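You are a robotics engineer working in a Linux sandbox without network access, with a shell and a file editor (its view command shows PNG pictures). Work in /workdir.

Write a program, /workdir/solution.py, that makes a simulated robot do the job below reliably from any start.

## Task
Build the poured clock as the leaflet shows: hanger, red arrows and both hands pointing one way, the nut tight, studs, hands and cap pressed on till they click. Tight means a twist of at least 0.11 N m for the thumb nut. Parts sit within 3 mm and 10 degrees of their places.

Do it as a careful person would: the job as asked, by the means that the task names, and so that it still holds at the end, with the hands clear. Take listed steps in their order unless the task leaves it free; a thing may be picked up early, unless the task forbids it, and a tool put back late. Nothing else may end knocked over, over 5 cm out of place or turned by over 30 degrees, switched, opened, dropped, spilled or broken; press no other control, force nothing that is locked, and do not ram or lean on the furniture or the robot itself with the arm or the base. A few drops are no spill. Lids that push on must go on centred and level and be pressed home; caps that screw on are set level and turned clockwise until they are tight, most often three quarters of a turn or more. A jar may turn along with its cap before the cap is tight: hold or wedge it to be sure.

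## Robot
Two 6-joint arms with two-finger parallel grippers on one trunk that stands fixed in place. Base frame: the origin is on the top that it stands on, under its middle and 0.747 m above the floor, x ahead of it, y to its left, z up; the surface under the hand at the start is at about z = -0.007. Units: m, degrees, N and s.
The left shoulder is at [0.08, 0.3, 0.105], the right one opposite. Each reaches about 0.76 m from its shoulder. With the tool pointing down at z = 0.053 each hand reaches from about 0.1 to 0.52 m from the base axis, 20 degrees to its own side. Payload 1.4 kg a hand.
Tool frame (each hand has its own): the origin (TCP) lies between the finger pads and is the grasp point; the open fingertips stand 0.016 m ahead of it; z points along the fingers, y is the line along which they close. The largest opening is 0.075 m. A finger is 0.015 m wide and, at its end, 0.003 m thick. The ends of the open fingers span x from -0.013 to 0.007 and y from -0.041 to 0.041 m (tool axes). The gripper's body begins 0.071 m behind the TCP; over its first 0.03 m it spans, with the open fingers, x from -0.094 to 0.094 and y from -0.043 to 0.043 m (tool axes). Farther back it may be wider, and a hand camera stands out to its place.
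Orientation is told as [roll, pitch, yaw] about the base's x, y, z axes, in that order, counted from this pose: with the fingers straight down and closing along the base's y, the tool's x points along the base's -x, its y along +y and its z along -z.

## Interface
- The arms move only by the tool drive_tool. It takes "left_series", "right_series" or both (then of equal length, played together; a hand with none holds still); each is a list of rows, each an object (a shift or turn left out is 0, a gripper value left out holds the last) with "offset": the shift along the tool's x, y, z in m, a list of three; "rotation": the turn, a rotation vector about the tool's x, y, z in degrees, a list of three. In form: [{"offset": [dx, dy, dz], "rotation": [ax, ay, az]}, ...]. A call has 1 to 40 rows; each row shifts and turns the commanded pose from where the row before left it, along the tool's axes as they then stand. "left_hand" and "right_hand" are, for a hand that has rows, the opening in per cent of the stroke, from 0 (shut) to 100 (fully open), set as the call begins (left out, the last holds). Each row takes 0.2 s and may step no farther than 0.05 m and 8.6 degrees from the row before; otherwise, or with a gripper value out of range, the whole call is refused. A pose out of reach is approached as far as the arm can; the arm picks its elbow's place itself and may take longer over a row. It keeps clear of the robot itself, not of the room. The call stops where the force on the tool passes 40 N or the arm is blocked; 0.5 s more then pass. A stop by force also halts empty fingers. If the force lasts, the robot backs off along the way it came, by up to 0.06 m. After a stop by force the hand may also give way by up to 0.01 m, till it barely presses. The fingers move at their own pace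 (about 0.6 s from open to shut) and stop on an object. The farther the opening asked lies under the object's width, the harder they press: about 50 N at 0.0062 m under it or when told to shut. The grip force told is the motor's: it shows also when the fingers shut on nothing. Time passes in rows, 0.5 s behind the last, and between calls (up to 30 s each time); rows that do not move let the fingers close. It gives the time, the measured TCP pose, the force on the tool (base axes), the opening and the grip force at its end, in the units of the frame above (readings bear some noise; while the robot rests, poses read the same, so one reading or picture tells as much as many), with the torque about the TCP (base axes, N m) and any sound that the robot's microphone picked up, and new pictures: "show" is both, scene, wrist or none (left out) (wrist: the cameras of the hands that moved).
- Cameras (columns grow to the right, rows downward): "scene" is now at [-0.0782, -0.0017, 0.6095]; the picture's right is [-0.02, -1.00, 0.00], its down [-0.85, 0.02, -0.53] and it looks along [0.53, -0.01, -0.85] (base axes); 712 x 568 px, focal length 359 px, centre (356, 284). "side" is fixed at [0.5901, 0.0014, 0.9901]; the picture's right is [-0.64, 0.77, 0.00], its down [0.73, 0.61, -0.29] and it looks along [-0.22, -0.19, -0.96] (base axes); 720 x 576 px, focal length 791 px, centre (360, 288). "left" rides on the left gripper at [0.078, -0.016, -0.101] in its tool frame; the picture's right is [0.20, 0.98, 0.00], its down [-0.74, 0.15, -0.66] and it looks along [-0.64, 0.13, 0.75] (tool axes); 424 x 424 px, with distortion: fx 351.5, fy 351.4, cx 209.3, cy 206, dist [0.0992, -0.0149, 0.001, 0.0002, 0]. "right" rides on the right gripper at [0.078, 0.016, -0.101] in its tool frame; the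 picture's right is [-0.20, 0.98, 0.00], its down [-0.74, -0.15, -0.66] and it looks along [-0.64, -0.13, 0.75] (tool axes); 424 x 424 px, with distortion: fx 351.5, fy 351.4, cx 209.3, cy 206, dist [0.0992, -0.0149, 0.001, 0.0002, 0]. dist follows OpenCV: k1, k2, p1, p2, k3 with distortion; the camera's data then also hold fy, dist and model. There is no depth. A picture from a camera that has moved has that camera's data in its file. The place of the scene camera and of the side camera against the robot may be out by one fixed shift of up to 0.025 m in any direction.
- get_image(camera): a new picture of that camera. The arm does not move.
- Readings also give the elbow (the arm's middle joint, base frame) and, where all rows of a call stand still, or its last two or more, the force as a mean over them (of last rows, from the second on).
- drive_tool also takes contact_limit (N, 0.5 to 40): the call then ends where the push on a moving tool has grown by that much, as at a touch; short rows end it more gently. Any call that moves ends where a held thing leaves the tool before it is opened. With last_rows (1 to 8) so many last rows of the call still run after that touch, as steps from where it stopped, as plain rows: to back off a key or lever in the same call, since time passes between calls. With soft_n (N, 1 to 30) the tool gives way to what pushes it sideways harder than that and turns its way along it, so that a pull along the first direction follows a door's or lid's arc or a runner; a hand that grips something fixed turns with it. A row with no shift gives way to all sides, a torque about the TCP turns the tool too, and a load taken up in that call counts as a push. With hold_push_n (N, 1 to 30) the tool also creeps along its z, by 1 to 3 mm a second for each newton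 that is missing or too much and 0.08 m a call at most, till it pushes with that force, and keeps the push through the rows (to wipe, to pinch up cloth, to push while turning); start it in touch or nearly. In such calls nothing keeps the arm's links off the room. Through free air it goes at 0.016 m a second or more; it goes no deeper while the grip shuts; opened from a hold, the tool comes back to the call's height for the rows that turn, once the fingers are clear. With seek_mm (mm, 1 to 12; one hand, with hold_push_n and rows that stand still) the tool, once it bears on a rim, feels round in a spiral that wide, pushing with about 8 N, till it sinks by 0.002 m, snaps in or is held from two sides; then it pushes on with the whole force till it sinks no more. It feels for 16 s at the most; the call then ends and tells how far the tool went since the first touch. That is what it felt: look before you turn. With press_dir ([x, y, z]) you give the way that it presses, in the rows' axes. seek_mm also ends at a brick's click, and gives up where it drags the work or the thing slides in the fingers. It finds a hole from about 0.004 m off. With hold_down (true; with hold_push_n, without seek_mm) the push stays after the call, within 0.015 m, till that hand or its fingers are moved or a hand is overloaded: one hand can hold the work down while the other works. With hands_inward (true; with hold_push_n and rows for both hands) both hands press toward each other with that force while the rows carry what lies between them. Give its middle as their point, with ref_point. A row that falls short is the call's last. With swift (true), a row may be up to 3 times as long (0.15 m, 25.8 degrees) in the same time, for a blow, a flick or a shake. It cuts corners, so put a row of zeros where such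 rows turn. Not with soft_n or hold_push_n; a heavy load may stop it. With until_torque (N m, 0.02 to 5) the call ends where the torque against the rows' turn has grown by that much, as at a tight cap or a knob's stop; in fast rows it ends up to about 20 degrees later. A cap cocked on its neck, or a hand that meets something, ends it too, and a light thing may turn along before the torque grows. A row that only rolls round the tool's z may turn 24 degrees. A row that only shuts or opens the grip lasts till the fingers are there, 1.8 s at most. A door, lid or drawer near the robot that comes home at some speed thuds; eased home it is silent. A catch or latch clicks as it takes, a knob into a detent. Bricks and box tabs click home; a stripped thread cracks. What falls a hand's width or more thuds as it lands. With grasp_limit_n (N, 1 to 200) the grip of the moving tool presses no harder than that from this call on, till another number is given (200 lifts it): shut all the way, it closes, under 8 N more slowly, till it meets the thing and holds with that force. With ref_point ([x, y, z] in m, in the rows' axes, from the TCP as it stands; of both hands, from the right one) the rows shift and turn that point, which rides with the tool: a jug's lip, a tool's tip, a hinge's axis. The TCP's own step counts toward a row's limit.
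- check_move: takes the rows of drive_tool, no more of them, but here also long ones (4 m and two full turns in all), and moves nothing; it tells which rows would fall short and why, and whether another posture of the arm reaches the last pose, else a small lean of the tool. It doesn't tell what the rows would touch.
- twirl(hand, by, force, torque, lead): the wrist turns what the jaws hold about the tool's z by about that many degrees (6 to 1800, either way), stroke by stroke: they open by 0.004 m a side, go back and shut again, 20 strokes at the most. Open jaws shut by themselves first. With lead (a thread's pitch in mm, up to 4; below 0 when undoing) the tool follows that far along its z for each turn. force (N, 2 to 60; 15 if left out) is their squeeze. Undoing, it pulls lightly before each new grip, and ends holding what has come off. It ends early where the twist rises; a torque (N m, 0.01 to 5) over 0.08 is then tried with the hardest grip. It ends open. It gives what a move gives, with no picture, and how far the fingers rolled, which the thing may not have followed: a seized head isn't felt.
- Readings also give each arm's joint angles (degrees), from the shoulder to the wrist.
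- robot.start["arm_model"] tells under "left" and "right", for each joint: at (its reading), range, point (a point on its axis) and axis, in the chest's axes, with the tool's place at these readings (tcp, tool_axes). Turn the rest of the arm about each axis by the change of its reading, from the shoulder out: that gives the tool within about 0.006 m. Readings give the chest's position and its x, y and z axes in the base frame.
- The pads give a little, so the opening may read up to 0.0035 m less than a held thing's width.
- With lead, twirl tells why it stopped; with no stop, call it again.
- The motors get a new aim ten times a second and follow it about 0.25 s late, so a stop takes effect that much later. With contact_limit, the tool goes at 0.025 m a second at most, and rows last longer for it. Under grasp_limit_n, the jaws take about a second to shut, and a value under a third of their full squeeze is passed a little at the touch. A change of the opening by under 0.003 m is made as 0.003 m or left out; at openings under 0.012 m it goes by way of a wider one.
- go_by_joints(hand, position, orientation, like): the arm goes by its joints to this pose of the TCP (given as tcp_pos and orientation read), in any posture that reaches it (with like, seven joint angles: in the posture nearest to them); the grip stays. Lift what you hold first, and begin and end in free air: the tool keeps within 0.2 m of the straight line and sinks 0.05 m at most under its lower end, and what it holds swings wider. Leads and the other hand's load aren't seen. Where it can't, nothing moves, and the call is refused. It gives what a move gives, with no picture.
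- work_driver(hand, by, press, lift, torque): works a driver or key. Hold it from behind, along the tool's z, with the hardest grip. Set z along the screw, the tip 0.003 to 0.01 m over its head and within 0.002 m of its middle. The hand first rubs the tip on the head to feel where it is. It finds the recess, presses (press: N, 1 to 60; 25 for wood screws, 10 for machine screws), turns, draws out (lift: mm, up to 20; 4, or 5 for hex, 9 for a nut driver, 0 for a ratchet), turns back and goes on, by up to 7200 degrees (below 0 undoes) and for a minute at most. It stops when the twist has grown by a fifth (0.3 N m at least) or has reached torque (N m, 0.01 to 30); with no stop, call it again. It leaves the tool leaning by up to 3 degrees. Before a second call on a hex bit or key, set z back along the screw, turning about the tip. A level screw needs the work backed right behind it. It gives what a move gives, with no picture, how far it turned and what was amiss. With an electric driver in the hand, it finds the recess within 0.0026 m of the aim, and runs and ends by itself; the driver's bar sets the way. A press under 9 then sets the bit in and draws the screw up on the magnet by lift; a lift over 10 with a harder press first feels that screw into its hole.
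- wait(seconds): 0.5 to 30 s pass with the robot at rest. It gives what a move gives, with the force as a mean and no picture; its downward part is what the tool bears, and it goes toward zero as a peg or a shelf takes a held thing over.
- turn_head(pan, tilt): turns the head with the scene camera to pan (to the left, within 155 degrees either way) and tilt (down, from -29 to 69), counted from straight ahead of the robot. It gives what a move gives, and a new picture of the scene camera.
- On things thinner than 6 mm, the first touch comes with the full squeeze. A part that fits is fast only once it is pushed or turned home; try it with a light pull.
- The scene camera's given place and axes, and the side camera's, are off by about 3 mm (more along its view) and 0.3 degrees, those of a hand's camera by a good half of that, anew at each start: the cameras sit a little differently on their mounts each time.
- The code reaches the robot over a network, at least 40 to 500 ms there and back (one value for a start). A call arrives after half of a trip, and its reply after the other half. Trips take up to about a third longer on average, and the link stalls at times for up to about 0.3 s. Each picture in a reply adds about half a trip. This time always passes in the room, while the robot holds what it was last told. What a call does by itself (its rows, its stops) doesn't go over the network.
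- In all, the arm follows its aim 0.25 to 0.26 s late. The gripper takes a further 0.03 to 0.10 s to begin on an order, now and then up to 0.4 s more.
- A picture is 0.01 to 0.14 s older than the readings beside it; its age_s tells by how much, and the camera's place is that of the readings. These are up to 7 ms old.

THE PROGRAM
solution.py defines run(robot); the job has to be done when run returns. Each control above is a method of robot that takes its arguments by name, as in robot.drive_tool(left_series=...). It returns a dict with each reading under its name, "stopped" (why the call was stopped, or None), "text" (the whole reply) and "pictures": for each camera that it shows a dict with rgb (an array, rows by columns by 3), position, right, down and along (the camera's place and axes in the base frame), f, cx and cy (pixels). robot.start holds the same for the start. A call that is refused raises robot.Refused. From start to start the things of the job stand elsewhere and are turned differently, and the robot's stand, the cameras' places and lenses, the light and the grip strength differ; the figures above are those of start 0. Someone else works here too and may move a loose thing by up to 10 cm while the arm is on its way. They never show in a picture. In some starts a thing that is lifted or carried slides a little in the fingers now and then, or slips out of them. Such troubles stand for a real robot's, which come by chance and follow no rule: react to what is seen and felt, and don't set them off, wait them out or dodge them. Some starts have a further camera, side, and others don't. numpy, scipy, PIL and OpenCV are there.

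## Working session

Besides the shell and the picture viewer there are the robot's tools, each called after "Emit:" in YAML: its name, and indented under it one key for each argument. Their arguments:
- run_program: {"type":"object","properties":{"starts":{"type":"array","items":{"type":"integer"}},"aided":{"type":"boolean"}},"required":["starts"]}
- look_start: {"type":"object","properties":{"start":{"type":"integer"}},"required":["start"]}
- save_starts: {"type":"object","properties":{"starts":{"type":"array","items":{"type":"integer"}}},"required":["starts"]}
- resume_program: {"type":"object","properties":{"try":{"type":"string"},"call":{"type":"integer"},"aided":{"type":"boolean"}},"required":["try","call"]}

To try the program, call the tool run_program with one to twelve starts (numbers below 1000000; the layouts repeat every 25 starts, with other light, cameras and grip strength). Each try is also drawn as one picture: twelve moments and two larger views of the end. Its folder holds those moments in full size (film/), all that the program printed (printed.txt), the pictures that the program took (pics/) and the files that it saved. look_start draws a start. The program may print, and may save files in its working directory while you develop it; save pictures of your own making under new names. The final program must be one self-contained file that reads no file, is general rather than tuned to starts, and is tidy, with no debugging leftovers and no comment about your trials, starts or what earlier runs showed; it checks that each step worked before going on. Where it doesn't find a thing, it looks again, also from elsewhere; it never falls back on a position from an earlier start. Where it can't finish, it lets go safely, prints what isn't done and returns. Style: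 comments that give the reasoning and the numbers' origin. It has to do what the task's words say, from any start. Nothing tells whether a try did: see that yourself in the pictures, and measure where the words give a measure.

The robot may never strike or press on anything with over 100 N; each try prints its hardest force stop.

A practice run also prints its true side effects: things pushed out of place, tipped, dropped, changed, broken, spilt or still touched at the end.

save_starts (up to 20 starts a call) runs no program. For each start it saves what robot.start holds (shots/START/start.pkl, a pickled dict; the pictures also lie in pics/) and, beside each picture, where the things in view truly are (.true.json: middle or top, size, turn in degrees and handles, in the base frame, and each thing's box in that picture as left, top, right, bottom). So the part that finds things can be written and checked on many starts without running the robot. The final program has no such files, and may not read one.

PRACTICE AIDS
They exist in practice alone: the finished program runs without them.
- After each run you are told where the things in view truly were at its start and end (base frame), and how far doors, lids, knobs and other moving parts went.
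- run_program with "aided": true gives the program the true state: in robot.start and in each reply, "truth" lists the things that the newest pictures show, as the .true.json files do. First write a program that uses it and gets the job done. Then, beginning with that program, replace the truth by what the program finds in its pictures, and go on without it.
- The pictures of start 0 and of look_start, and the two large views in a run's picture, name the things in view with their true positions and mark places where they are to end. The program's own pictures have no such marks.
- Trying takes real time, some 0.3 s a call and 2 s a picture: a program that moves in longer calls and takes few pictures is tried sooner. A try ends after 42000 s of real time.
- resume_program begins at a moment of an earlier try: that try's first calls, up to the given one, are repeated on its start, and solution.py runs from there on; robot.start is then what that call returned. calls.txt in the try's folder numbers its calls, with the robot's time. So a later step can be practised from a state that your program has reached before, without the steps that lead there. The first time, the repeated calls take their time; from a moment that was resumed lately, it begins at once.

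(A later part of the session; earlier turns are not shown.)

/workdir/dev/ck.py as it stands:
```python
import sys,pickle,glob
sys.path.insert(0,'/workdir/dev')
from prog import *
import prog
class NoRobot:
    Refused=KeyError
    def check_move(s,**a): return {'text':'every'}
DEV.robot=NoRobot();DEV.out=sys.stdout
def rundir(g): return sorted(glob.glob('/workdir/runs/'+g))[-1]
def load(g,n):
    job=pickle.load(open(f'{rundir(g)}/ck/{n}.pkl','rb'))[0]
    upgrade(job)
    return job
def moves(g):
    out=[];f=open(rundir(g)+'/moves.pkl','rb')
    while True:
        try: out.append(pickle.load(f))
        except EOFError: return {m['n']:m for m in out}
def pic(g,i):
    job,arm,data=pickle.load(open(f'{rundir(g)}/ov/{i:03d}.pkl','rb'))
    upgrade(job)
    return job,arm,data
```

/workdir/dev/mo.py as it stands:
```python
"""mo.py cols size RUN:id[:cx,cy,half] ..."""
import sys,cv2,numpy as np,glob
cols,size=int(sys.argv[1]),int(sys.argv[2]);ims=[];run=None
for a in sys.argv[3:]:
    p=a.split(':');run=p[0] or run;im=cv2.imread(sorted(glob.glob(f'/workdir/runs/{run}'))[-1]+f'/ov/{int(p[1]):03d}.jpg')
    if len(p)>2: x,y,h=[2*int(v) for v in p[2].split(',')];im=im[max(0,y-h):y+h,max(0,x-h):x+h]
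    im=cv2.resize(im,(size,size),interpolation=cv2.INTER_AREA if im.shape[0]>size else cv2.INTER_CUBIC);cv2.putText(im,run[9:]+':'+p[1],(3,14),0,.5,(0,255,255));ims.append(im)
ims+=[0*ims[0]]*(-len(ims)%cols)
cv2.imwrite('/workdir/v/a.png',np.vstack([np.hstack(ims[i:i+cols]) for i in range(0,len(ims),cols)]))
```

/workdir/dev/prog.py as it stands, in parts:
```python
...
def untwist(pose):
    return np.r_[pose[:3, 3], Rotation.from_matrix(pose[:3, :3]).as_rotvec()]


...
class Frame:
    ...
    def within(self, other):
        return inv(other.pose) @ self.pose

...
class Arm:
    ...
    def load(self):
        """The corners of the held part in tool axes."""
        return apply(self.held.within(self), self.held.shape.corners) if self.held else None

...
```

Emit:
run_program:
  starts: [94,95,96,98,100,101,102,103,104,105,106,108]
  aided: true

```text
start 94: the program ran to its end; ended at 1114 s after 716 calls; force stops 0; side effects: none; picture: runs/083_start94/film.png
truly, at the start (base frame, m): clock holder middle [0.317, 0.087, 0.008], turned 91.0 degrees; clock movement middle [0.119, 0.063, 0.02], turned 37.0 degrees; steel hanger middle [0.365, -0.125, 0.01], turned -80.0 degrees; rubber washer middle [0.228, -0.148, 0.011], turned -170.0 degrees; poured dial middle [0.28, 0.299, 0.029], turned -110.0 degrees; steel washer middle [0.236, -0.197, 0.01], turned -170.0 degrees; thumb nut middle [0.245, -0.246, 0.013], turned -170.0 degrees; hour stud middle [0.318, -0.171, 0.006], turned 156.0 degrees; hour stud middle [0.165, -0.02, -0.002], turned 99.0 degrees; hour stud middle [0.173, -0.119, -0.002], turned 9.0 degrees; hour stud middle [0.48, -0.233, -0.002], turned -128.0 degrees; hour hand middle [0.393, -0.186, 0.013], turned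 100.0 degrees; minute hand middle [0.388, -0.237, 0.013], turned 100.0 degrees; red cap middle [0.119, 0.356, -0.003], turned 112.0 degrees; wooden puck middle [0.28, 0.299, 0.009], turned -150.0 degrees; parts board middle [0.322, -0.193, 0.004], turned -80.0 degrees
truly, at the end (base frame, m): clock holder middle [0.317, 0.087, 0.008], turned 91.0 degrees; clock movement middle [0.329, 0.088, 0.032], turned 91.0 degrees; steel hanger middle [0.305, 0.087, 0.021], turned 91.0 degrees; rubber washer middle [0.33, 0.087, 0.023], turned -144.0 degrees; poured dial middle [0.33, 0.087, 0.027], turned 88.0 degrees; steel washer middle [0.329, 0.087, 0.03], turned -142.0 degrees; thumb nut middle [0.329, 0.088, 0.035], turned -128.0 degrees; hour stud middle [0.328, 0.027, 0.032], turned -175.0 degrees; hour stud middle [0.331, 0.147, 0.032], turned 139.0 degrees; hour stud middle [0.27, 0.089, 0.032], turned 39.0 degrees; hour stud middle [0.39, 0.085, 0.032], turned -90.0 degrees; hour hand middle [0.313, 0.087, 0.045], turned 91.0 degrees; minute hand middle [0.299, 0.087, 0.052], turned 91.0 degrees; red cap middle [0.329, 0.088, 0.061], turned -177.0 degrees; wooden puck middle [0.281, 0.298, 0.009], turned -150.0 degrees; parts board middle [0.322, -0.193, 0.004], turned -80.0 degrees
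The clock is built.

start 95: the program ran to its end; ended at 1054 s after 638 calls; force stops 0; side effects: none; picture: runs/083_start95/film.png
truly, at the start (base frame, m): clock holder middle [0.445, 0.048, 0.007], turned -85.0 degrees; clock movement middle [0.215, 0.31, 0.019], turned 117.0 degrees; steel hanger middle [0.43, -0.136, 0.009], turned -89.0 degrees; rubber washer middle [0.291, -0.139, 0.01], turned -179.0 degrees; poured dial middle [0.435, 0.314, 0.028], turned -117.0 degrees; steel washer middle [0.292, -0.189, 0.009], turned -179.0 degrees; thumb nut middle [0.292, -0.239, 0.012], turned -179.0 degrees; hour stud middle [0.536, -0.093, -0.003], turned -60.0 degrees; hour stud middle [0.372, 0.165, -0.003], turned 157.0 degrees; hour stud middle [0.411, -0.319, -0.003], turned -106.0 degrees; hour stud middle [0.493, -0.118, -0.003], turned 91.0 degrees; hour hand middle [0.449, -0.201, 0.011], turned 91.0 degrees; minute hand middle [0.435, -0.251, 0.011], turned 91.0 degrees; red cap middle [0.272, 0.162, -0.004], turned 64.0 degrees; parts board middle [0.377, -0.197, 0.003], turned -89.0 degrees; leaflet middle [0.673, 0.159, 0.123], turned -88.0 degrees
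truly, at the end (base frame, m): clock holder middle [0.445, 0.048, 0.007], turned -85.0 degrees; clock movement middle [0.433, 0.046, 0.031], turned -85.0 degrees; steel hanger middle [0.457, 0.048, 0.02], turned -85.0 degrees; rubber washer middle [0.433, 0.046, 0.022], turned -158.0 degrees; poured dial middle [0.433, 0.046, 0.026], turned -86.0 degrees; steel washer middle [0.433, 0.046, 0.029], turned -163.0 degrees; thumb nut middle [0.433, 0.046, 0.034], turned -155.0 degrees; hour stud middle [0.373, 0.042, 0.031], turned -36.0 degrees; hour stud middle [0.429, 0.106, 0.031], turned 152.0 degrees; hour stud middle [0.493, 0.051, 0.031], turned -70.0 degrees; hour stud middle [0.438, -0.013, 0.031], turned 116.0 degrees; hour hand middle [0.45, 0.047, 0.044], turned -86.0 degrees; minute hand middle [0.464, 0.048, 0.051], turned -86.0 degrees; red cap middle [0.433, 0.046, 0.06], turned 169.0 degrees; wooden puck middle [0.435, 0.314, 0.008], turned -157.0 degrees; parts board middle [0.377, -0.197, 0.003], turned -89.0 degrees
The clock is built.

start 96: the program ran to its end; ended at 1036 s after 725 calls; force stops 0; side effects: none; picture: runs/083_start96/film.png
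truly, at the start (base frame, m): clock holder middle [0.257, 0.145, 0.012], turned 117.0 degrees; clock movement middle [0.182, -0.139, 0.024], turned 59.0 degrees; steel hanger middle [0.42, -0.109, 0.014], turned -90.0 degrees; rubber washer middle [0.281, -0.11, 0.015], turned -180.0 degrees; poured dial middle [0.361, 0.333, 0.033], turned -172.0 degrees; steel washer middle [0.281, -0.16, 0.015], turned -180.0 degrees; thumb nut middle [0.281, -0.21, 0.018], turned -180.0 degrees; hour stud middle [0.236, -0.202, 0.003], turned 93.0 degrees; hour stud middle [0.498, -0.173, 0.003], turned -31.0 degrees; hour stud middle [0.373, -0.27, 0.003], turned 60.0 degrees; hour stud middle [0.409, 0.029, 0.003], turned -52.0 degrees; hour hand middle [0.438, -0.174, 0.017], turned 90.0 degrees; minute hand middle [0.424, -0.224, 0.017], turned 90.0 degrees; red cap middle [0.298, 0.007, 0.002], turned 162.0 degrees; wooden puck middle [0.361, 0.333, 0.013], turned 148.0 degrees; parts board middle [0.366, -0.17, 0.008], turned -90.0 degrees
truly, at the end (base frame, m): clock holder middle [0.257, 0.145, 0.012], turned 117.0 degrees; clock movement middle [0.268, 0.15, 0.036], turned 117.0 degrees; steel hanger middle [0.247, 0.14, 0.025], turned 117.0 degrees; rubber washer middle [0.269, 0.151, 0.027], turned -157.0 degrees; poured dial middle [0.268, 0.15, 0.031], turned 114.0 degrees; steel washer middle [0.268, 0.15, 0.035], turned -141.0 degrees; thumb nut middle [0.268, 0.15, 0.039], turned -151.0 degrees; hour stud middle [0.213, 0.125, 0.036], turned 138.0 degrees; hour stud middle [0.292, 0.095, 0.036], turned 23.0 degrees; hour stud middle [0.244, 0.204, 0.036], turned -136.0 degrees; hour stud middle [0.323, 0.174, 0.036], turned -39.0 degrees; hour hand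 middle [0.254, 0.143, 0.05], turned 118.0 degrees; minute hand middle [0.241, 0.136, 0.056], turned 118.0 degrees; red cap middle [0.268, 0.15, 0.066], turned -161.0 degrees; wooden puck middle [0.361, 0.333, 0.013], turned 148.0 degrees; parts board middle [0.366, -0.17, 0.008], turned -90.0 degrees
the left arm stopped: stopped in row 5 (left hand): the held thing left the tool; the commanded pose is now the measured one
the movement has left the fingers
The clock is built.

start 98: the program ran to its end; ended at 1163 s after 924 calls; force stops 0; side effects: none; picture: runs/083_start98/film.png
truly, at the start (base frame, m): clock holder middle [0.204, 0.092, 0.008], turned 126.0 degrees; clock movement middle [0.215, -0.202, 0.02], turned -38.0 degrees; steel hanger middle [0.391, -0.296, 0.01], turned -92.0 degrees; rubber washer middle [0.252, -0.292, 0.011], turned 178.0 degrees; poured dial middle [0.408, 0.194, 0.029], turned -153.0 degrees; steel washer middle [0.251, -0.342, 0.01], turned 178.0 degrees; thumb nut middle [0.249, -0.392, 0.013], turned 178.0 degrees; hour stud middle [0.168, -0.283, -0.002], turned 148.0 degrees; hour stud middle [0.462, -0.376, -0.002], turned 91.0 degrees; hour stud middle [0.182, -0.407, -0.002], turned 6.0 degrees; hour stud middle [0.345, -0.486, -0.002], turned 125.0 degrees; hour hand middle [0.407, -0.362, 0.012], turned 88.0 degrees; minute hand middle [0.391, -0.411, 0.012], turned 88.0 degrees; red cap middle [0.302, -0.209, -0.003], turned 98.0 degrees; wooden puck middle [0.408, 0.194, 0.009], turned 167.0 degrees; parts board middle [0.335, -0.354, 0.004], turned -92.0 degrees
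truly, at the end (base frame, m): clock holder middle [0.204, 0.092, 0.008], turned 126.0 degrees; clock movement middle [0.214, 0.099, 0.032], turned 126.0 degrees; steel hanger middle [0.196, 0.084, 0.021], turned 128.0 degrees; rubber washer middle [0.215, 0.099, 0.023], turned -9.0 degrees; poured dial middle [0.214, 0.098, 0.027], turned 127.0 degrees; steel washer middle [0.214, 0.099, 0.03], turned -95.0 degrees; thumb nut middle [0.214, 0.099, 0.035], turned -102.0 degrees; hour stud middle [0.251, 0.05, 0.031], turned 165.0 degrees; hour stud middle [0.262, 0.135, 0.031], turned 167.0 degrees; hour stud middle [0.167, 0.062, 0.031], turned 144.0 degrees; hour stud middle [0.178, 0.146, 0.031], turned -77.0 degrees; hour hand middle [0.201, 0.089, 0.045], turned 126.0 degrees; minute hand middle [0.19, 0.08, 0.052], turned 127.0 degrees; red cap middle [0.214, 0.099, 0.061], turned 45.0 degrees; parts board middle [0.335, -0.355, 0.004], turned -92.0 degrees; wooden puck middle [0.407, 0.194, 0.009], turned 167.0 degrees
the left arm stopped: stopped in row 4 (left hand): the held thing left the tool; the commanded pose is now the measured one
the hanger has left the fingers
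The clock is built.

start 100: the program ran to its end; ended at 1185 s after 657 calls; force stops 0; side effects: none; picture: runs/083_start100/film.png
truly, at the start (base frame, m): clock holder middle [0.371, 0.011, 0.015], turned -53.0 degrees; clock movement middle [0.315, -0.196, 0.028], turned -53.0 degrees; steel hanger middle [0.57, -0.124, 0.018], turned -48.0 degrees; rubber washer middle [0.467, -0.217, 0.019], turned -138.0 degrees; poured dial middle [0.213, -0.055, 0.037], turned -116.0 degrees; steel washer middle [0.5, -0.254, 0.018], turned -138.0 degrees; thumb nut middle [0.534, -0.291, 0.021], turned -138.0 degrees; hour stud middle [0.638, -0.319, 0.006], turned 139.0 degrees; hour stud middle [0.446, -0.341, 0.006], turned 168.0 degrees; hour stud middle [0.555, -0.325, 0.014], turned 13.0 degrees; hour stud middle [0.401, -0.176, 0.006], turned 38.0 degrees; hour hand middle [0.627, -0.16, 0.02], turned 132.0 degrees; minute hand middle [0.65, -0.207, 0.02], turned 132.0 degrees; parts board middle [0.57, -0.205, 0.012], turned -48.0 degrees; wooden puck middle [0.213, -0.055, 0.017], turned -156.0 degrees; leaflet middle [0.591, 0.107, 0.132], turned -43.0 degrees
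truly, at the end (base frame, m): clock holder middle [0.371, 0.011, 0.015], turned -53.0 degrees; clock movement middle [0.361, 0.004, 0.04], turned -54.0 degrees; steel hanger middle [0.38, 0.019, 0.029], turned -52.0 degrees; rubber washer middle [0.361, 0.003, 0.031], turned -110.0 degrees; poured dial middle [0.361, 0.004, 0.035], turned -57.0 degrees; steel washer middle [0.361, 0.004, 0.038], turned -101.0 degrees; thumb nut middle [0.361, 0.004, 0.043], turned -106.0 degrees; hour stud middle [0.411, 0.037, 0.039], turned -178.0 degrees; hour stud middle [0.394, -0.046, 0.039], turned -150.0 degrees; hour stud middle [0.328, 0.054, 0.039], turned 66.0 degrees; hour stud middle [0.31, -0.029, 0.039], turned 61.0 degrees; hour hand middle [0.374, 0.014, 0.053], turned -54.0 degrees; minute hand middle [0.385, 0.022, 0.06], turned -53.0 degrees; red cap middle [0.361, 0.004, 0.069], turned -13.0 degrees; wooden puck middle [0.213, -0.054, 0.017], turned -156.0 degrees
the right arm stopped: stopped in row 4 (right hand): the held thing left the tool; the commanded pose is now the measured one
the movement has left the fingers
The clock is built.

start 101: the program ran to its end; ended at 1125 s after 774 calls; force stops 0; side effects: none; picture: runs/083_start101/film.png
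truly, at the start (base frame, m): clock holder middle [0.33, 0.126, 0.015], turned -28.0 degrees; clock movement middle [0.136, 0.09, 0.028], turned 42.0 degrees; steel hanger middle [0.27, -0.088, 0.018], turned -80.0 degrees; rubber washer middle [0.133, -0.111, 0.019], turned -170.0 degrees; poured dial middle [0.252, 0.389, 0.037], turned -116.0 degrees; steel washer middle [0.142, -0.161, 0.018], turned -170.0 degrees; thumb nut middle [0.15, -0.21, 0.021], turned -170.0 degrees; hour stud middle [0.448, -0.043, 0.006], turned 27.0 degrees; hour stud middle [0.345, -0.11, 0.005], turned -81.0 degrees; hour stud middle [0.153, 0.012, 0.006], turned -6.0 degrees; hour stud middle [0.233, -0.287, 0.006], turned -136.0 degrees; hour hand middle [0.299, -0.149, 0.02], turned 100.0 degrees; minute hand middle [0.293, -0.201, 0.02], turned 100.0 degrees; red cap middle [0.135, 0.195, 0.005], turned 170.0 degrees; wooden puck middle [0.252, 0.389, 0.017], turned -156.0 degrees; leaflet middle [0.568, 0.141, 0.132], turned -84.0 degrees
truly, at the end (base frame, m): clock holder middle [0.33, 0.126, 0.015], turned -28.0 degrees; clock movement middle [0.324, 0.114, 0.04], turned -28.0 degrees; steel hanger middle [0.333, 0.136, 0.029], turned -23.0 degrees; rubber washer middle [0.323, 0.114, 0.031], turned -168.0 degrees; poured dial middle [0.324, 0.114, 0.035], turned -29.0 degrees; thumb nut middle [0.324, 0.114, 0.043], turned -16.0 degrees; hour stud middle [0.353, 0.167, 0.039], turned 67.0 degrees; hour stud middle [0.376, 0.085, 0.039], turned -65.0 degrees; hour stud middle [0.271, 0.144, 0.039], turned 45.0 degrees; hour stud middle [0.295, 0.062, 0.039], turned -125.0 degrees; hour hand middle [0.331, 0.129, 0.053], turned -28.0 degrees; minute hand middle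 [0.338, 0.141, 0.06], turned -28.0 degrees; red cap middle [0.324, 0.114, 0.069], turned 160.0 degrees; wooden puck middle [0.252, 0.389, 0.017], turned -156.0 degrees; parts board middle [0.227, -0.156, 0.012], turned -80.0 degrees
The clock is built.

start 102: the program ran to its end; ended at 1037 s after 567 calls; force stops 0; side effects: none; picture: runs/083_start102/film.png
truly, at the start (base frame, m): clock holder middle [0.374, 0.186, 0.013], turned -81.0 degrees; clock movement middle [0.369, -0.073, 0.025], turned 43.0 degrees; steel hanger middle [0.565, 0.213, 0.015], turned 11.0 degrees; rubber washer middle [0.591, 0.077, 0.016], turned -79.0 degrees; poured dial middle [0.169, 0.132, 0.034], turned -37.0 degrees; steel washer middle [0.64, 0.086, 0.015], turned -79.0 degrees; thumb nut middle [0.69, 0.096, 0.018], turned -79.0 degrees; hour stud middle [0.487, -0.077, 0.003], turned 150.0 degrees; hour stud middle [0.503, 0.037, 0.003], turned 2.0 degrees; hour stud middle [0.657, 0.323, 0.003], turned -91.0 degrees; hour stud middle [0.502, 0.182, 0.003], turned 177.0 degrees; hour hand middle [0.626, 0.243, 0.017], turned -169.0 degrees; minute hand middle [0.677, 0.239, 0.017], turned -169.0 degrees; red cap middle [0.374, 0.041, 0.002], turned 62.0 degrees; leaflet middle [0.407, 0.416, 0.129], turned 6.0 degrees; parts board middle [0.634, 0.172, 0.009], turned 11.0 degrees
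truly, at the end (base frame, m): clock holder middle [0.374, 0.186, 0.013], turned -81.0 degrees; clock movement middle [0.361, 0.183, 0.037], turned -81.0 degrees; steel hanger middle [0.386, 0.186, 0.026], turned -82.0 degrees; rubber washer middle [0.362, 0.184, 0.028], turned -92.0 degrees; poured dial middle [0.362, 0.183, 0.032], turned -85.0 degrees; steel washer middle [0.362, 0.184, 0.035], turned -97.0 degrees; thumb nut middle [0.361, 0.183, 0.04], turned -102.0 degrees; hour stud middle [0.367, 0.123, 0.036], turned 176.0 degrees; hour stud middle [0.356, 0.242, 0.036], turned 28.0 degrees; hour stud middle [0.421, 0.188, 0.036], turned -114.0 degrees; hour stud middle [0.302, 0.177, 0.036], turned -157.0 degrees; hour hand middle [0.377, 0.186, 0.05], turned -82.0 degrees; minute hand middle [0.391, 0.188, 0.057], turned -81.0 degrees; red cap middle [0.361, 0.183, 0.066], turned 81.0 degrees; leaflet middle [0.407, 0.416, 0.129], turned 6.0 degrees; wooden puck middle [0.169, 0.131, 0.014], turned -77.0 degrees
The clock is built.

start 103: the program ran to its end; ended at 1099 s after 648 calls; force stops 0; side effects: none; picture: runs/083_start103/film.png
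truly, at the start (base frame, m): clock holder middle [0.32, -0.21, 0.011], turned -42.0 degrees; clock movement middle [0.096, -0.11, 0.023], turned 154.0 degrees; steel hanger middle [0.549, -0.205, 0.013], turned -52.0 degrees; rubber washer middle [0.44, -0.291, 0.014], turned -142.0 degrees; poured dial middle [0.206, -0.007, 0.032], turned -69.0 degrees; steel washer middle [0.471, -0.331, 0.014], turned -142.0 degrees; thumb nut middle [0.502, -0.37, 0.017], turned -142.0 degrees; hour stud middle [0.58, -0.136, 0.002], turned -84.0 degrees; hour stud middle [0.484, -0.109, 0.002], turned 158.0 degrees; hour stud middle [0.677, -0.195, 0.002], turned 171.0 degrees; hour stud middle [0.481, -0.435, 0.002], turned 32.0 degrees; hour hand middle [0.603, -0.246, 0.016], turned 128.0 degrees; minute hand middle [0.623, -0.293, 0.016], turned 128.0 degrees; parts board middle [0.544, -0.286, 0.007], turned -52.0 degrees; wooden puck middle [0.206, -0.007, 0.012], turned -109.0 degrees; leaflet middle [0.553, 0.095, 0.127], turned -38.0 degrees
truly, at the end (base frame, m): clock holder middle [0.32, -0.21, 0.011], turned -42.0 degrees; clock movement middle [0.31, -0.22, 0.035], turned -42.0 degrees; steel hanger middle [0.326, -0.202, 0.024], turned -40.0 degrees; rubber washer middle [0.31, -0.22, 0.026], turned -125.0 degrees; poured dial middle [0.31, -0.219, 0.03], turned -42.0 degrees; steel washer middle [0.31, -0.22, 0.034], turned -127.0 degrees; thumb nut middle [0.31, -0.22, 0.038], turned -124.0 degrees; hour stud middle [0.354, -0.259, 0.035], turned -116.0 degrees; hour stud middle [0.351, -0.175, 0.035], turned 156.0 degrees; hour stud middle [0.266, -0.178, 0.035], turned 159.0 degrees; hour stud middle [0.27, -0.263, 0.035], turned 9.0 degrees;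 hour hand middle [0.321, -0.207, 0.049], turned -41.0 degrees; minute hand middle [0.331, -0.197, 0.055], turned -42.0 degrees; red cap middle [0.31, -0.22, 0.065], turned -83.0 degrees
The clock is built.

start 104: the program ran to its end; ended at 1021 s after 691 calls; force stops 0; side effects: none; picture: runs/083_start104/film.png
truly, at the start (base frame, m): clock holder middle [0.547, -0.199, 0.011], turned -141.0 degrees; clock movement middle [0.417, -0.461, 0.023], turned -109.0 degrees; steel hanger middle [0.633, -0.351, 0.013], turned -44.0 degrees; rubber washer middle [0.537, -0.452, 0.014], turned -134.0 degrees; poured dial middle [0.293, -0.057, 0.032], turned -72.0 degrees; steel washer middle [0.573, -0.486, 0.014], turned -134.0 degrees; thumb nut middle [0.609, -0.521, 0.017], turned -134.0 degrees; hour stud middle [0.738, -0.337, 0.002], turned 80.0 degrees; hour stud middle [0.49, -0.368, 0.002], turned -20.0 degrees; hour stud middle [0.675, -0.299, 0.002], turned -28.0 degrees; hour hand middle [0.693, -0.383, 0.016], turned 136.0 degrees; minute hand middle [0.719, -0.428, 0.016], turned 136.0 degrees; red cap middle [0.226, -0.342, 0.001], turned -151.0 degrees; wooden puck middle [0.293, -0.057, 0.012], turned -112.0 degrees; leaflet middle [0.661, 0.003, 0.127], turned -52.0 degrees
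truly, at the end (base frame, m): clock holder middle [0.547, -0.199, 0.011], turned -141.0 degrees; steel hanger middle [0.554, -0.208, 0.024], turned -142.0 degrees; rubber washer middle [0.539, -0.189, 0.026], turned -106.0 degrees; poured dial middle [0.539, -0.189, 0.03], turned -143.0 degrees; steel washer middle [0.539, -0.188, 0.034], turned -107.0 degrees; thumb nut middle [0.539, -0.189, 0.038], turned -113.0 degrees; hour stud middle [0.587, -0.152, 0.035], turned 88.0 degrees; hour stud middle [0.503, -0.141, 0.035], turned 10.0 degrees; hour stud middle [0.491, -0.225, 0.035], turned -31.0 degrees; hour hand middle [0.549, -0.201, 0.049], turned -141.0 degrees; minute hand middle [0.559, -0.212, 0.055], turned -139.0 degrees; red cap middle [0.539, -0.189, 0.065], turned -100.0 degrees
the hour hand is not seen where it should be
The clock is built.

start 105: the program ran to its end; ended at 1084 s after 682 calls; force stops 0; side effects: none; picture: runs/083_start105/film.png
truly, at the start (base frame, m): clock holder middle [0.343, 0.05, 0.01], turned 71.0 degrees; clock movement middle [0.141, 0.056, 0.022], turned -71.0 degrees; steel hanger middle [0.37, -0.14, 0.013], turned -80.0 degrees; rubber washer middle [0.233, -0.164, 0.013], turned -170.0 degrees; poured dial middle [0.355, 0.321, 0.031], turned -172.0 degrees; steel washer middle [0.242, -0.213, 0.013], turned -170.0 degrees; thumb nut middle [0.251, -0.263, 0.016], turned -170.0 degrees; hour stud middle [0.333, -0.221, 0.008], turned -79.0 degrees; hour stud middle [0.119, 0.138, 0.001], turned 83.0 degrees; hour stud middle [0.114, -0.037, 0.001], turned -140.0 degrees; hour stud middle [0.132, -0.107, 0.001], turned -28.0 degrees; hour hand middle [0.399, -0.201, 0.015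], turned 100.0 degrees; minute hand middle [0.394, -0.252, 0.015], turned 100.0 degrees; red cap middle [0.061, -0.057, 0.0], turned 136.0 degrees; parts board middle [0.328, -0.208, 0.006], turned -80.0 degrees; leaflet middle [0.602, 0.031, 0.127], turned -92.0 degrees
truly, at the end (base frame, m): clock holder middle [0.343, 0.05, 0.01], turned 71.0 degrees; clock movement middle [0.354, 0.046, 0.034], turned 71.0 degrees; steel hanger middle [0.332, 0.053, 0.023], turned 70.0 degrees; rubber washer middle [0.355, 0.046, 0.026], turned -162.0 degrees; poured dial middle [0.355, 0.046, 0.029], turned 68.0 degrees; thumb nut middle [0.354, 0.046, 0.038], turned -115.0 degrees; hour stud middle [0.41, 0.023, 0.034], turned 162.0 degrees; hour stud middle [0.378, 0.101, 0.034], turned -173.0 degrees; hour stud middle [0.299, 0.069, 0.034], turned -103.0 degrees; hour stud middle [0.332, -0.01, 0.034], turned -50.0 degrees; hour hand middle [0.339, 0.051, 0.048], turned 73.0 degrees; minute hand middle [0.326, 0.055, 0.055], turned 72.0 degrees; red cap middle [0.354, 0.046, 0.064], turned 117.0 degrees; wooden puck middle [0.354, 0.321, 0.011], turned 147.0 degrees; parts board middle [0.328, -0.208, 0.006], turned -80.0 degrees
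The clock is built.

start 106: the program ran to its end; ended at 1044 s after 623 calls; force stops 0; side effects: none; picture: runs/083_start106/film.png
truly, at the start (base frame, m): clock holder middle [0.374, -0.222, 0.008], turned -104.0 degrees; clock movement middle [0.147, -0.108, 0.02], turned -165.0 degrees; steel hanger middle [0.361, -0.406, 0.01], turned -86.0 degrees; rubber washer middle [0.222, -0.416, 0.011], turned -176.0 degrees; poured dial middle [0.411, 0.094, 0.029], turned -151.0 degrees; steel washer middle [0.226, -0.465, 0.01], turned -176.0 degrees; thumb nut middle [0.229, -0.515, 0.013], turned -176.0 degrees; hour stud middle [0.476, -0.092, -0.002], turned 31.0 degrees; hour stud middle [0.501, -0.398, -0.002], turned -65.0 degrees; hour stud middle [0.153, -0.184, -0.002], turned 38.0 degrees; hour stud middle [0.262, -0.468, 0.006], turned 173.0 degrees; hour hand middle [0.383, -0.469, 0.012], turned 94.0 degrees; minute hand middle [0.373, -0.52, 0.012], turned 94.0 degrees; red cap middle [0.415, -0.076, -0.003], turned -137.0 degrees; parts board middle [0.311, -0.469, 0.004], turned -86.0 degrees
truly, at the end (base frame, m): clock holder middle [0.374, -0.222, 0.008], turned -104.0 degrees; clock movement middle [0.362, -0.218, 0.035], turned -104.0 degrees; steel hanger middle [0.385, -0.22, 0.021], turned -96.0 degrees; rubber washer middle [0.362, -0.218, 0.026], turned -119.0 degrees; poured dial middle [0.362, -0.218, 0.03], turned -97.0 degrees; steel washer middle [0.363, -0.218, 0.033], turned -107.0 degrees; thumb nut middle [0.363, -0.218, 0.044], turned -111.0 degrees; hour stud middle [0.476, -0.092, -0.002], turned 31.0 degrees; hour stud middle [0.501, -0.398, -0.002], turned -65.0 degrees; hour stud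 middle [0.153, -0.184, -0.002], turned 38.0 degrees; hour stud middle [0.262, -0.468, 0.006], turned 173.0 degrees; hour hand middle [0.383, -0.469, 0.012], turned 94.0 degrees; minute hand middle [0.373, -0.52, 0.012], turned 94.0 degrees; red cap middle [0.415, -0.076, -0.003], turned -137.0 degrees; parts board middle [0.311, -0.469, 0.004], turned -86.0 degrees; wooden puck middle [0.411, 0.094, 0.009], turned 169.0 degrees
the right arm stopped: stopped in row 8 (right hand): the held thing left the tool; the commanded pose is now the measured one
the thumb nut has left the fingers
the holder is nowhere to be seen
the holder is nowhere to be seen
the holder is nowhere to be seen
Stopping: the thumb nut could not be put in its place.
Not done: thumb nut, stud, stud, stud, stud, hour hand, minute hand, cap

start 108: the program ran to its end; ended at 995 s after 670 calls; force stops 0; side effects: none; picture: runs/083_start108/film.png
truly, at the start (base frame, m): clock holder middle [0.405, 0.092, 0.008], turned 176.0 degrees; clock movement middle [0.23, 0.154, 0.02], turned 48.0 degrees; steel hanger middle [0.484, -0.106, 0.01], turned -91.0 degrees; rubber washer middle [0.345, -0.104, 0.011], turned 179.0 degrees; poured dial middle [0.446, 0.36, 0.029], turned -112.0 degrees; steel washer middle [0.344, -0.154, 0.01], turned 179.0 degrees; thumb nut middle [0.343, -0.204, 0.013], turned 179.0 degrees; hour stud middle [0.388, -0.297, -0.002], turned 80.0 degrees; hour stud middle [0.255, -0.199, -0.002], turned -146.0 degrees; hour stud middle [0.391, -0.264, -0.002], turned 133.0 degrees; hour stud middle [0.17, 0.034, -0.002], turned 35.0 degrees; hour hand middle [0.501, -0.172, 0.012], turned 89.0 degrees; minute hand middle [0.486, -0.222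, 0.012], turned 89.0 degrees; red cap middle [0.416, -0.039, -0.003], turned -144.0 degrees; wooden puck middle [0.446, 0.36, 0.009], turned -152.0 degrees; parts board middle [0.429, -0.166, 0.004], turned -91.0 degrees
truly, at the end (base frame, m): clock holder middle [0.405, 0.092, 0.008], turned 176.0 degrees; clock movement middle [0.406, 0.104, 0.032], turned 176.0 degrees; steel hanger middle [0.404, 0.081, 0.021], turned 176.0 degrees; rubber washer middle [0.407, 0.104, 0.023], turned -166.0 degrees; poured dial middle [0.406, 0.105, 0.027], turned 175.0 degrees; steel washer middle [0.406, 0.104, 0.03], turned -149.0 degrees; thumb nut middle [0.406, 0.104, 0.035], turned -166.0 degrees; hour stud middle [0.411, 0.165, 0.032], turned 135.0 degrees; hour stud middle [0.401, 0.045, 0.032], turned -120.0 degrees; hour stud middle [0.466, 0.1, 0.032], turned 117.0 degrees; hour stud middle [0.346, 0.109, 0.032], turned 70.0 degrees; hour hand middle [0.405, 0.088, 0.045], turned 176.0 degrees; minute hand middle [0.404, 0.074, 0.052], turned 177.0 degrees; red cap middle [0.406, 0.104, 0.061], turned -138.0 degrees; wooden puck middle [0.446, 0.36, 0.009], turned -152.0 degrees; parts board middle [0.429, -0.166, 0.004], turned -91.0 degrees
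The clock is built.
```

```bash
cd /workdir/runs/083_start106; grep "^==" log.txt; grep -n -B42 -A12 -m1 TROUBLE log.txt | cut -c1-210
```

```text
== surveyed call 106 real 166s cpu 20s
== held movement call 120 real 180s cpu 21s
== put movement call 136 real 211s cpu 22s
== held hanger call 145 real 226s cpu 24s
== put hanger call 162 real 265s cpu 26s
== held rubber washer call 176 real 280s cpu 27s
== put rubber washer call 194 real 315s cpu 29s
== held dial call 211 real 339s cpu 31s
== put dial call 243 real 427s cpu 36s
== held steel washer call 259 real 447s cpu 37s
== put steel washer call 275 real 485s cpu 38s
== held thumb nut call 289 real 500s cpu 40s
== put thumb nut call 303 real 528s cpu 42s
== trouble call 311 real 542s cpu 43s
== trouble call 435 real 721s cpu 70s
== trouble call 516 real 825s cpu 86s
== trouble call 613 real 944s cpu 105s
303-  c279 r 12r at [ 235.6 -514.3   56.8] lag [-1.6 -0.3 -1.1] F [ 0. -0.  1.] op 41.7 {'right_hand': 55.333333333333336}  
304-   p103:  boar(229 0.93 0.9 m0.4) thum(101 0.94 1.0 m0.3) minu(55 0.95 0.9 m0.7) stud(42 0.74 0.9 m1.2) stud(43 0.72 0.9 m1.0)
305-  c281 r 3r at [ 234.5 -513.6   35.7] lag [-0.5  0.  -2.8] F [0. 0. 1.] op 33.5 {'right_hand': 44.666666666666664}  
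306-   p104:  boar(185 0.97 0.8 m0.7) thum(99 0.95 1.0 m0.4) minu(43 0.91 0.9 m0.5) stud(46 0.74 1.0 m0.6) stud(45 0.78 0.9 m1.0)
307-  c283 r 2r at [ 235.  -514.4   25.7] lag [-1.   0.9 -2.8] F [-0. -1.  0.] op 33.5   
308-   p105:  boar(172 0.93 0.9 m0.4) thum(99 0.96 1.0 m0.6) stud!(47 0.66 1.0 m0.5) stud(48 0.69 1.0 m1.2) minu(39 0.90 0.9 m0.8)
309-   miss [0.14 0.26 0.03]
310-  c285 r 3r at [ 235.1 -514.    24.8] lag [0.2 0.  0.3] F [0. 1. 0.] op 21.5 {'grasp_limit_n': 200, 'right_hand': 0.0}  
311-  c288 r 6r at [ 234.5 -513.4   57.8] lag [ 1.3 -1.2  2. ] F [-0.  0. -0.] op 21.5   
312-   p106:  boar(269 0.95 0.9 m0.4) thum(82 0.90 0.9 m0.4) minu(57 0.96 0.9 m0.5) stud(45 0.80 0.9 m0.7) stud(44 0.82 0.9 m0.8)
313-   in hand [ 0.18  0.05  0.87  0.17  0.18 -0.2 ]
314-   TRUE thumb nut [ 228. -515.   46.] z [42. 50.] yaw -176.0 tilt 0 | est [ 233.9 -513.3   46.4] yaw -85.4 tilt 0.1
315-== held thumb nut call 289 real 500s cpu 40s
316-  c291 r 15r at [ 363.4 -214.4   96.3] lag [ 0.6  0.3 -3.6] F [-0.  0. -0.] op 21.5   
317-   p107:  dial(190 0.95 0.8 m0.8) thum(79 0.92 0.9 m0.3) stee(66 0.92 0.2 m1.2) hold(67 0.96 0.5 m1.6) move!(48 0.38 0.5 m1.1) cap(29 1.00 1.0 m0.4) stud(25 0.96 0.8 m0.4)
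318-  c293 r 3r at [ 364.9 -215.    79.8] lag [-0.6  0.3 -2.4] F [-0. -1.  0.] op 21.5   
319-   p108:  dial(199 0.92 0.8 m0.8) thum(80 0.99 0.9 m0.3) stee(68 0.93 0.1 m0.5) hold(59 0.95 0.5 m1.8) move!(40 0.50 0.5 m0.4) stud(29 0.93 0.9 m0.2)
320-   miss [-0.4   0.04  0.37]
321-  c295 r 5r at [ 364.6 -214.7   69.9] lag [-0.4  0.4 -1.9] F [ 1. -1.  1.] op 21.5   
322-   p109:  dial(207 0.89 0.8 m0.6) thum(80 0.99 0.9 m0.3) stee(71 0.87 0.1 m0.2) hold(53 0.98 0.7 m1.6) stud(28 1.00 1.0 m0.7) move!(22 0.50 0.5 m0.3)
323-   off [-0.21  0.03 18.23]
324-  c297 r 5r at [ 364.3 -214.5   60. ] lag [-0.2  0.2 -1.9] F [ 0. -0.  0.] op 21.5   
325-   p110:  dial(206 0.83 0.7 m0.6) thum(79 0.91 0.9 m0.3) stee(57 0.91 0.1 m0.3) hold(45 0.93 0.7 m1.6) stud(29 0.93 1.0 m0.9) move!(18 0.33 0.5 m0.8)
326-   off [-0.17  0.06  8.49]
327-  c299 r 5r at [ 364.5 -214.1   52.1] lag [-0.4 -0.2 -3.6] F [ 0. -0.  2.] op 21.5   
328-   p111:  dial(199 0.79 0.8 m2.9) dial(198 0.88 0.8 m0.8) thum(69 0.77 0.9 m0.9) thum(67 0.91 0.9 m0.4)* stee!(41 0.32 0.1 m0.4) stee!(41 0.66 0.1 m2.8) hold!(30 0.63 0.7 m0.7) hold!(30 0.67 0.7 m0.1) move!
329-   off [0.32 2.07 0.58]
330-  c301 r 3r at [ 365.  -213.2   52.3] lag [ 0.5 -0.2 -1.2] F [-1. -1.  0.] op 35.5 {'right_hand': 47.333333333333336}  
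331-  c302 r 10r at [ 364.7 -211.7  106.9] lag [0.3 0.7 3. ] F [-0. -0. -2.] op 35.5   
332-   p112:  dial(217 0.95 0.9 m1.0) thum(89 0.91 0.9 m5.5) hold(69 0.64 0.6 m1.4) stee!(31 0.26 0.1 m0.4) stee!(31 0.71 0.1 m2.6) cap(32 1.00 1.0 m5.0) stud(25 1.00 0.9 m0.8) move!(21 0.52 0.5 m0.2)
333-   TRUE thumb nut [ 361. -218.   41.] z [37. 45.] yaw -111.0 tilt 0 | est [ 364.3 -214.5   41. ] yaw -23.4 tilt 0.3
334-== put thumb nut call 303 real 528s cpu 42s
335-plan thumb nut right lean 8 way 4 tip 0 cost 2.1 pick 1.0 1 stations
336-  c304 r 3r at [ 365.1 -214.    88.5] lag [-0.5 -0.8 -2.8] F [0. 1. 1.] op 41.3 {'right_hand': 55.333333333333336}  
337-   p113:  dial(210 0.95 0.9 m1.6) thum(88 0.89 0.9 m1.1) hold!(65 0.54 0.6 m1.2) stee!(37 0.30 0.1 m0.1) stee!(37 0.65 0.1 m2.9) move!(23 0.35 0.5 m0.3) cap(26 1.00 1.0 m1.2)
338-  c306 r 4r at [ 364.4 -213.4   63. ] lag [-0.  -1.4 -2.4] F [0. 0. 1.] op 33.5 {'right_hand': 44.666666666666664}  
339-   p114:  dial(216 0.90 0.9 m0.8) thum(91 0.88 0.9 m0.9) hold!(47 0.55 0.8 m1.3) stee!(40 0.38 0.1 m0.3) stee!(40 0.57 0.1 m2.9) move!(30 0.40 0.5 m0.4) stud(19 0.84 0.9 m0.3)
340-  c308 r 2r at [ 364.9 -214.1   53. ] lag [-0.3 -1.4 -2.2] F [0. 1. 1.] op 33.5   
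341-   p115:  dial(204 0.87 0.9 m0.5) thum(89 0.91 0.9 m0.4) stee!(41 0.32 0.1 m0.2) stee!(41 0.61 0.1 m2.9) hold(35 0.74 0.8 m1.2) move!(31 0.32 0.5 m0.4) stud(19 1.00 0.9 m0.8)
342-   miss [ 0.19 -0.43  0.29]
343-  c310 r 3r at [ 364.6 -213.8   52. ] lag [ 0.5 -0.3  1.3] F [0. 0. 0.] op 21.5 {'grasp_limit_n': 200, 'right_hand': 0.0}  
344-  c311 r 9r at [ 364.4 -213.    99. ] lag [ 0.4 -0.4  4.7] F [-1. -1. -2.] op 0.0  stopped in row 8 (right hand): the held thing left the tool; the commanded pose is now the measured one {'stopped in row 8 
345:TROUBLE the right arm stopped: stopped in row 8 (right hand): the held thing left the tool; the commanded pose is now the measured one
346-== trouble call 311 real 542s cpu 43s
347-  c312 r 3r at [ 364.6 -213.6   98.8] lag [-0.1  0.5  0.2] F [-0.  0. -0.] op 12.1 {'right_hand': 16.0}  
348-  c313 r 11r at [ 364.7 -213.1  159.6] lag [0.  0.3 0. ] F [-0.  0. -1.] op 12.1   
349-  c314 r 4r at [ 320.9 -230.4  141.8] lag [-0.8 -1.   0.1] F [1. 0. 1.] op 74.9 {'right_hand': 100.0}  
350-   p116:  dial!(320 0.46 0.9 m1.4) dial!(329 0.46 0.9 m1.5) hold(128 0.82 0.8 m1.4) thum(70 0.70 0.9 m0.9) thum(71 0.72 0.8 m1.0) stee!(34 0.15 0.1 m0.5) stee!(34 0.50 0.1 m2.1)
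351-  c317 r 6r at [ 274.2 -247.5  107.7] lag [-0.6 -0.7 -0.9] F [ 0. -0.  0.] op 74.9 {'right_hand': 100.0}  
352-   p117:  dial!(361 0.40 0.9 m1.6) dial!(359 0.42 0.8 m1.7) hold(146 0.72 0.6 m1.4) hold!(153 0.52 0.6 m0.8) thum!(57 0.54 0.0 m0.9) thum!(59 0.58 0.0 m0.9) stee!(40 0.25 0.1 m0.4) stee!(40 0.28 0.1 m0.4) m
353-  c320 r 11r at [ 340.1 -226.5  148.4] lag [ 1.6 -0.2  0.4] F [-2.  0. -0.] op 74.9 {'right_hand': 100.0}  
354-   p118:  dial!(296 0.45 0.9 m1.0) dial!(300 0.54 1.0 m1.1) hold(144 0.87 0.4 m1.5) hold(147 0.80 0.4 m0.4) thum(83 0.76 0.8 m1.2) thum(77 0.77 0.8 m1.0) stee!(27 0.22 0.1 m0.4) stud(20 1.00 0.8 m1.0) boar(
355-  c322 r 18r at [ 355.9 -289.3  132.5] lag [-0.7  0.2  0.3] F [ 1. -1.  1.] op 74.9 {'right_hand': 100.0}  
356-   p119:  dial!(372 0.36 0.9 m2.7) dial(370 0.57 0.9 m1.3) hold(110 0.77 0.9 m1.5) hold(106 0.88 0.9 m0.4)* puck(86 0.92 0.0 m1.0) puck(92 0.93 0.0 m0.9) thum(71 0.86 0.8 m1.1) stee!(36 0.36 0.1 m2.0) stee!
357-  c324 r 12r at [ 352.3 -233.1  109.1] lag [ 1.4  0.6 -0.6] F [ 0. -1.  0.] op 74.9 {'right_hand': 100.0}  
```

```bash
cd /workdir/dev; ./E mo.py 3 480 083_start106:110 :111 :112 :116 :117 :119; grep -n "p9[0-9]:\|p10[0-2]:\|p8[0-9]:\|TRUE" ../runs/083_start106/log.txt | sed -n 14,60p | cut -c1-200; ./E <<'X'
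from ck import *
from prog import *
for n in (243,275,289,303):
    j=load('083_start106',n);k=j.kit
    for a,b in(('movement','holder'),('dial','movement'),('steel washer','movement'),('thumb nut','movement')):
        print(n,a,(untwist(k[a].within(k[b]))*[1,1,1,57,57,57]).round(1),np.sqrt(np.diag(j.belief.cov)[k[a].index]).round(3))
X
```

```text
162:   TRUE hanger [ 384. -223.   21.] z [20. 21.] yaw -100.0 tilt 0 | est [ 387.6 -218.9   20.4] yaw -99.5 tilt 0.3
176:   TRUE rubber washer [ 223. -415.   44.] z [42. 45.] yaw -176.0 tilt 1 | est [ 227.7 -413.3   43.2] yaw -85.7 tilt 0.8
201:   TRUE rubber washer [ 360. -219.   23.] z [21. 24.] yaw -124.0 tilt 0 | est [ 363.9 -215.8   22.7] yaw -33.5 tilt 0.1
222:   TRUE dial [411.  89.  69.] z [ 29. 109.] yaw -153.0 tilt 22 | est [411.4  94.2  69.4] yaw -151.1 tilt 22.1
233:   p80:  hold(239 0.78 0.6 m4.4) hold(232 0.83 0.6 m1.3) move(113 0.73 0.7 m0.6) move(113 0.77 0.8 m0.6) dial(91 0.93 0.2 m1.7) hang!(57 0.63 0.3 m1.4) hang(62 0.76 0.3 m1.0) rubb!(40 0.75 0.1 m0.
236:   p81:  boar(370 0.96 0.9 m0.2) dial(167 0.65 0.6 m0.9) dial(165 0.75 0.8 m1.5)* hold(143 0.87 0.7 m0.8)
237:   p82:  hold(208 0.70 0.5 m3.0) hold(202 0.73 0.5 m1.3) move(114 0.76 0.7 m1.2) move(114 0.73 0.7 m1.0) dial(90 0.88 0.2 m2.2) hang!(48 0.62 0.0 m1.8) hang(49 0.71 0.2 m1.6) rubb(36 0.89 0.1 m0.8
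240:   p83:  boar(372 0.96 0.9 m0.1) dial(171 0.71 0.7 m0.7) dial(168 0.71 0.7 m0.7) hold(135 0.84 0.5 m0.8)
241:   p84:  hold(174 0.78 0.4 m1.2) hold(174 0.72 0.4 m0.7) move(108 0.74 0.7 m1.4) move(108 0.75 0.7 m1.6) dial(89 0.83 0.2 m0.4) rubb(37 0.84 0.1 m0.4) rubb(37 0.89 0.0 m0.4) hang!(33 0.45 0.0 m0.5
245:   p85:  boar(371 0.96 0.9 m0.2) dial(168 0.70 0.7 m2.5) dial(164 0.68 0.6 m2.0) hold(138 0.92 0.6 m0.7)
246:   p86:  hold(170 0.75 0.2 m1.8) hold(173 0.79 0.1 m1.2) move(94 0.73 0.5 m2.4) move(94 0.68 0.4 m1.8) dial(89 0.71 0.3 m1.2) rubb!(38 0.71 0.0 m0.7) rubb!(38 0.76 0.0 m0.6) hang(29 0.76 0.5 m0.5)
249:   p87:  boar(371 0.96 0.9 m0.2) dial(175 0.75 0.6 m0.8) dial(166 0.78 0.6 m0.4) hold(129 0.88 0.5 m0.6)
250:   p88:  hold(166 0.83 0.3 m2.0) hold(167 0.86 0.3 m0.5) move!(97 0.40 0.6 m2.7) move(97 0.70 0.6 m2.0) dial(88 0.69 0.3 m0.9) rubb!(33 0.61 0.3 m0.7) rubb!(33 0.82 0.2 m1.8) hang!(28 0.50 0.2 m0.
254:   p89:  boar(370 0.97 0.9 m0.1) dial(160 0.74 0.6 m2.9) dial(165 0.67 0.6 m2.0) hold(142 0.85 0.5 m0.8)
255:   p90:  hold(136 0.81 0.2 m2.2) hold(140 0.75 0.2 m0.8) move!(81 0.36 0.5 m0.6) move!(81 0.43 0.3 m1.8) dial(86 0.77 0.2 m0.8) hang!(19 0.58 0.5 m0.1)
260:   p91:  dial(172 0.75 0.8 m2.6) dial(168 0.88 0.8 m1.8)* hold(80 0.84 0.6 m2.9) move(43 0.72 0.5 m3.7) stud(21 1.00 0.9 m1.8)
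261:   TRUE dial [ 361. -217.   27.] z [24. 29.] yaw -102.0 tilt 0 | est [ 363.5 -214.3   26.8] yaw -101.5 tilt 0.1
264:   TRUE dial [ 361. -217.   27.] z [24. 29.] yaw -102.0 tilt 0 | est [ 363.5 -214.3   26.8] yaw -101.5 tilt 0.1
268:   p92:  boar(302 0.94 0.9 m0.9) stee(75 0.89 0.2 m0.2) hour(27 0.93 0.9 m0.6) thum(21 0.95 0.9 m0.5)
270:   p93:  boar(267 0.94 0.9 m0.6) stee(79 0.92 0.0 m0.4)
272:   p94:  boar(241 0.95 0.9 m0.9) stee(81 0.89 0.0 m0.5)
276:   p95:  boar(319 0.96 0.9 m1.3) stee(71 0.90 0.1 m0.6) minu(72 0.96 0.9 m0.5) stud(37 0.89 0.8 m0.6) thum(19 0.89 0.5 m0.4) hour!(23 0.74 0.9 m0.2)
278:   TRUE steel washer [ 225. -467.   43.] z [42. 43.] yaw -176.0 tilt 0 | est [ 229.9 -464.8   42.7] yaw -85.5 tilt 0.4
281:   p96:  dial(204 0.96 0.9 m1.7) stee(72 0.92 0.1 m0.2) hold(67 0.79 0.7 m3.9) move!(55 0.47 0.5 m3.3) stud(25 1.00 0.9 m0.5) cap(24 1.00 1.0 m0.5)
283:   p97:  dial(211 0.91 0.8 m0.8) stee(72 0.96 0.0 m0.1) hold(59 0.86 0.7 m1.5) move!(47 0.30 0.5 m2.8) stud(29 0.97 1.0 m0.1)
286:   p98:  dial(215 0.91 0.8 m0.7) stee(72 0.93 0.0 m0.2) hold(53 0.85 0.7 m1.0) move!(42 0.48 0.5 m1.7) stud(29 1.00 0.9 m0.6)
289:   p99:  dial(231 0.87 0.8 m0.8) stee(66 0.83 0.1 m0.2) stee(70 0.90 0.1 m0.6) hold(46 0.91 0.7 m0.7) move!(35 0.31 0.5 m2.0) stud(27 0.96 0.8 m0.7)
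292:   p100:  dial(214 0.84 0.8 m1.0) stee(62 0.92 0.1 m0.1) move!(43 0.33 0.5 m1.7) hold(36 0.97 0.7 m0.4) stud(32 1.00 1.0 m0.9)
295:   p101:  dial(186 0.82 0.8 m0.6) dial(186 0.89 0.8 m1.1) move!(58 0.28 0.5 m2.1) move(58 0.83 0.5 m2.5)* stee(59 0.93 0.1 m0.2) stud(29 0.97 1.0 m0.8) hold(25 0.92 0.7 m0.3)
299:   p102:  dial(216 0.95 0.9 m1.8) hold(69 0.97 0.8 m3.8) stee(66 0.94 0.5 m0.9) move!(48 0.44 0.5 m1.1) cap(30 1.00 1.0 m0.8) stud(24 1.00 0.8 m0.2)
300:   TRUE steel washer [ 361. -218.   30.] z [29. 31.] yaw -113.0 tilt 0 | est [ 364.2 -214.8   30.1] yaw -23.4 tilt 0.2
314:   TRUE thumb nut [ 228. -515.   46.] z [42. 50.] yaw -176.0 tilt 0 | est [ 233.9 -513.3   46.4] yaw -85.4 tilt 0.1
333:   TRUE thumb nut [ 361. -218.   41.] z [37. 45.] yaw -111.0 tilt 0 | est [ 364.3 -214.5   41. ] yaw -23.4 tilt 0.3
243 movement [ 0.8 -0.5 12.1 -0.2 -0.   0.1] [0.03 0.05 0.06 0.   0.   0.  ]
243 dial [-0.9 -0.7 21.2  0.2 -0.1  1.7] [0.21 0.4  0.19 0.   0.   0.01]
243 steel washer [272.2 -73.1   6.    0.2  -0.1  17.8] [0.09 0.06 0.08 0.   0.   0.02]
243 thumb nut [319.8 -57.8   6.1   0.1  -0.1  17.8] [0.13 0.07 0.09 0.   0.   0.02]
275 movement [ 0.2 -0.4 12.1 -0.2 -0.1  0.1] [0.08 0.11 0.05 0.   0.   0.  ]
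275 dial [-1.6 -0.1 21.   0.3  0.1  2.3] [0.05 0.12 0.1  0.   0.   0.  ]
275 steel washer [-0.3  0.1 26.3  0.   0.  79.6] [0.16 0.11 0.27 0.01 0.01 0.  ]
275 thumb nut [320.3 -56.9   6.    0.1  -0.1  18. ] [0.11 0.06 0.09 0.   0.   0.02]
289 movement [ 0.2 -0.4 12.1 -0.2 -0.1  0.1] [0.08 0.11 0.05 0.   0.   0.  ]
289 dial [-1.6 -0.1 21.   0.3  0.1  2.3] [0.05 0.12 0.1  0.   0.   0.  ]
289 steel washer [-0.3  0.1 26.3  0.   0.  79.6] [0.16 0.11 0.27 0.01 0.01 0.  ]
289 thumb nut [320.2 -57.8  39.    0.1   0.   17.9] [0.32 0.21 0.38 0.01 0.01 0.03]
303 movement [ 0.3 -0.5 12.1 -0.2 -0.1  0.1] [0.05 0.08 0.05 0.   0.   0.  ]
303 dial [-1.6 -0.2 21.1  0.3  0.1  2.3] [0.04 0.1  0.09 0.   0.   0.  ]
303 steel washer [-0.3  0.1 26.2  0.1 -0.  79.6] [0.14 0.09 0.23 0.01 0.01 0.  ]
303 thumb nut [-2.   0.2 33.9 -0.1 -0.2 79.6] [0.17 0.12 0.27 0.01 0.01 0.  ]
```

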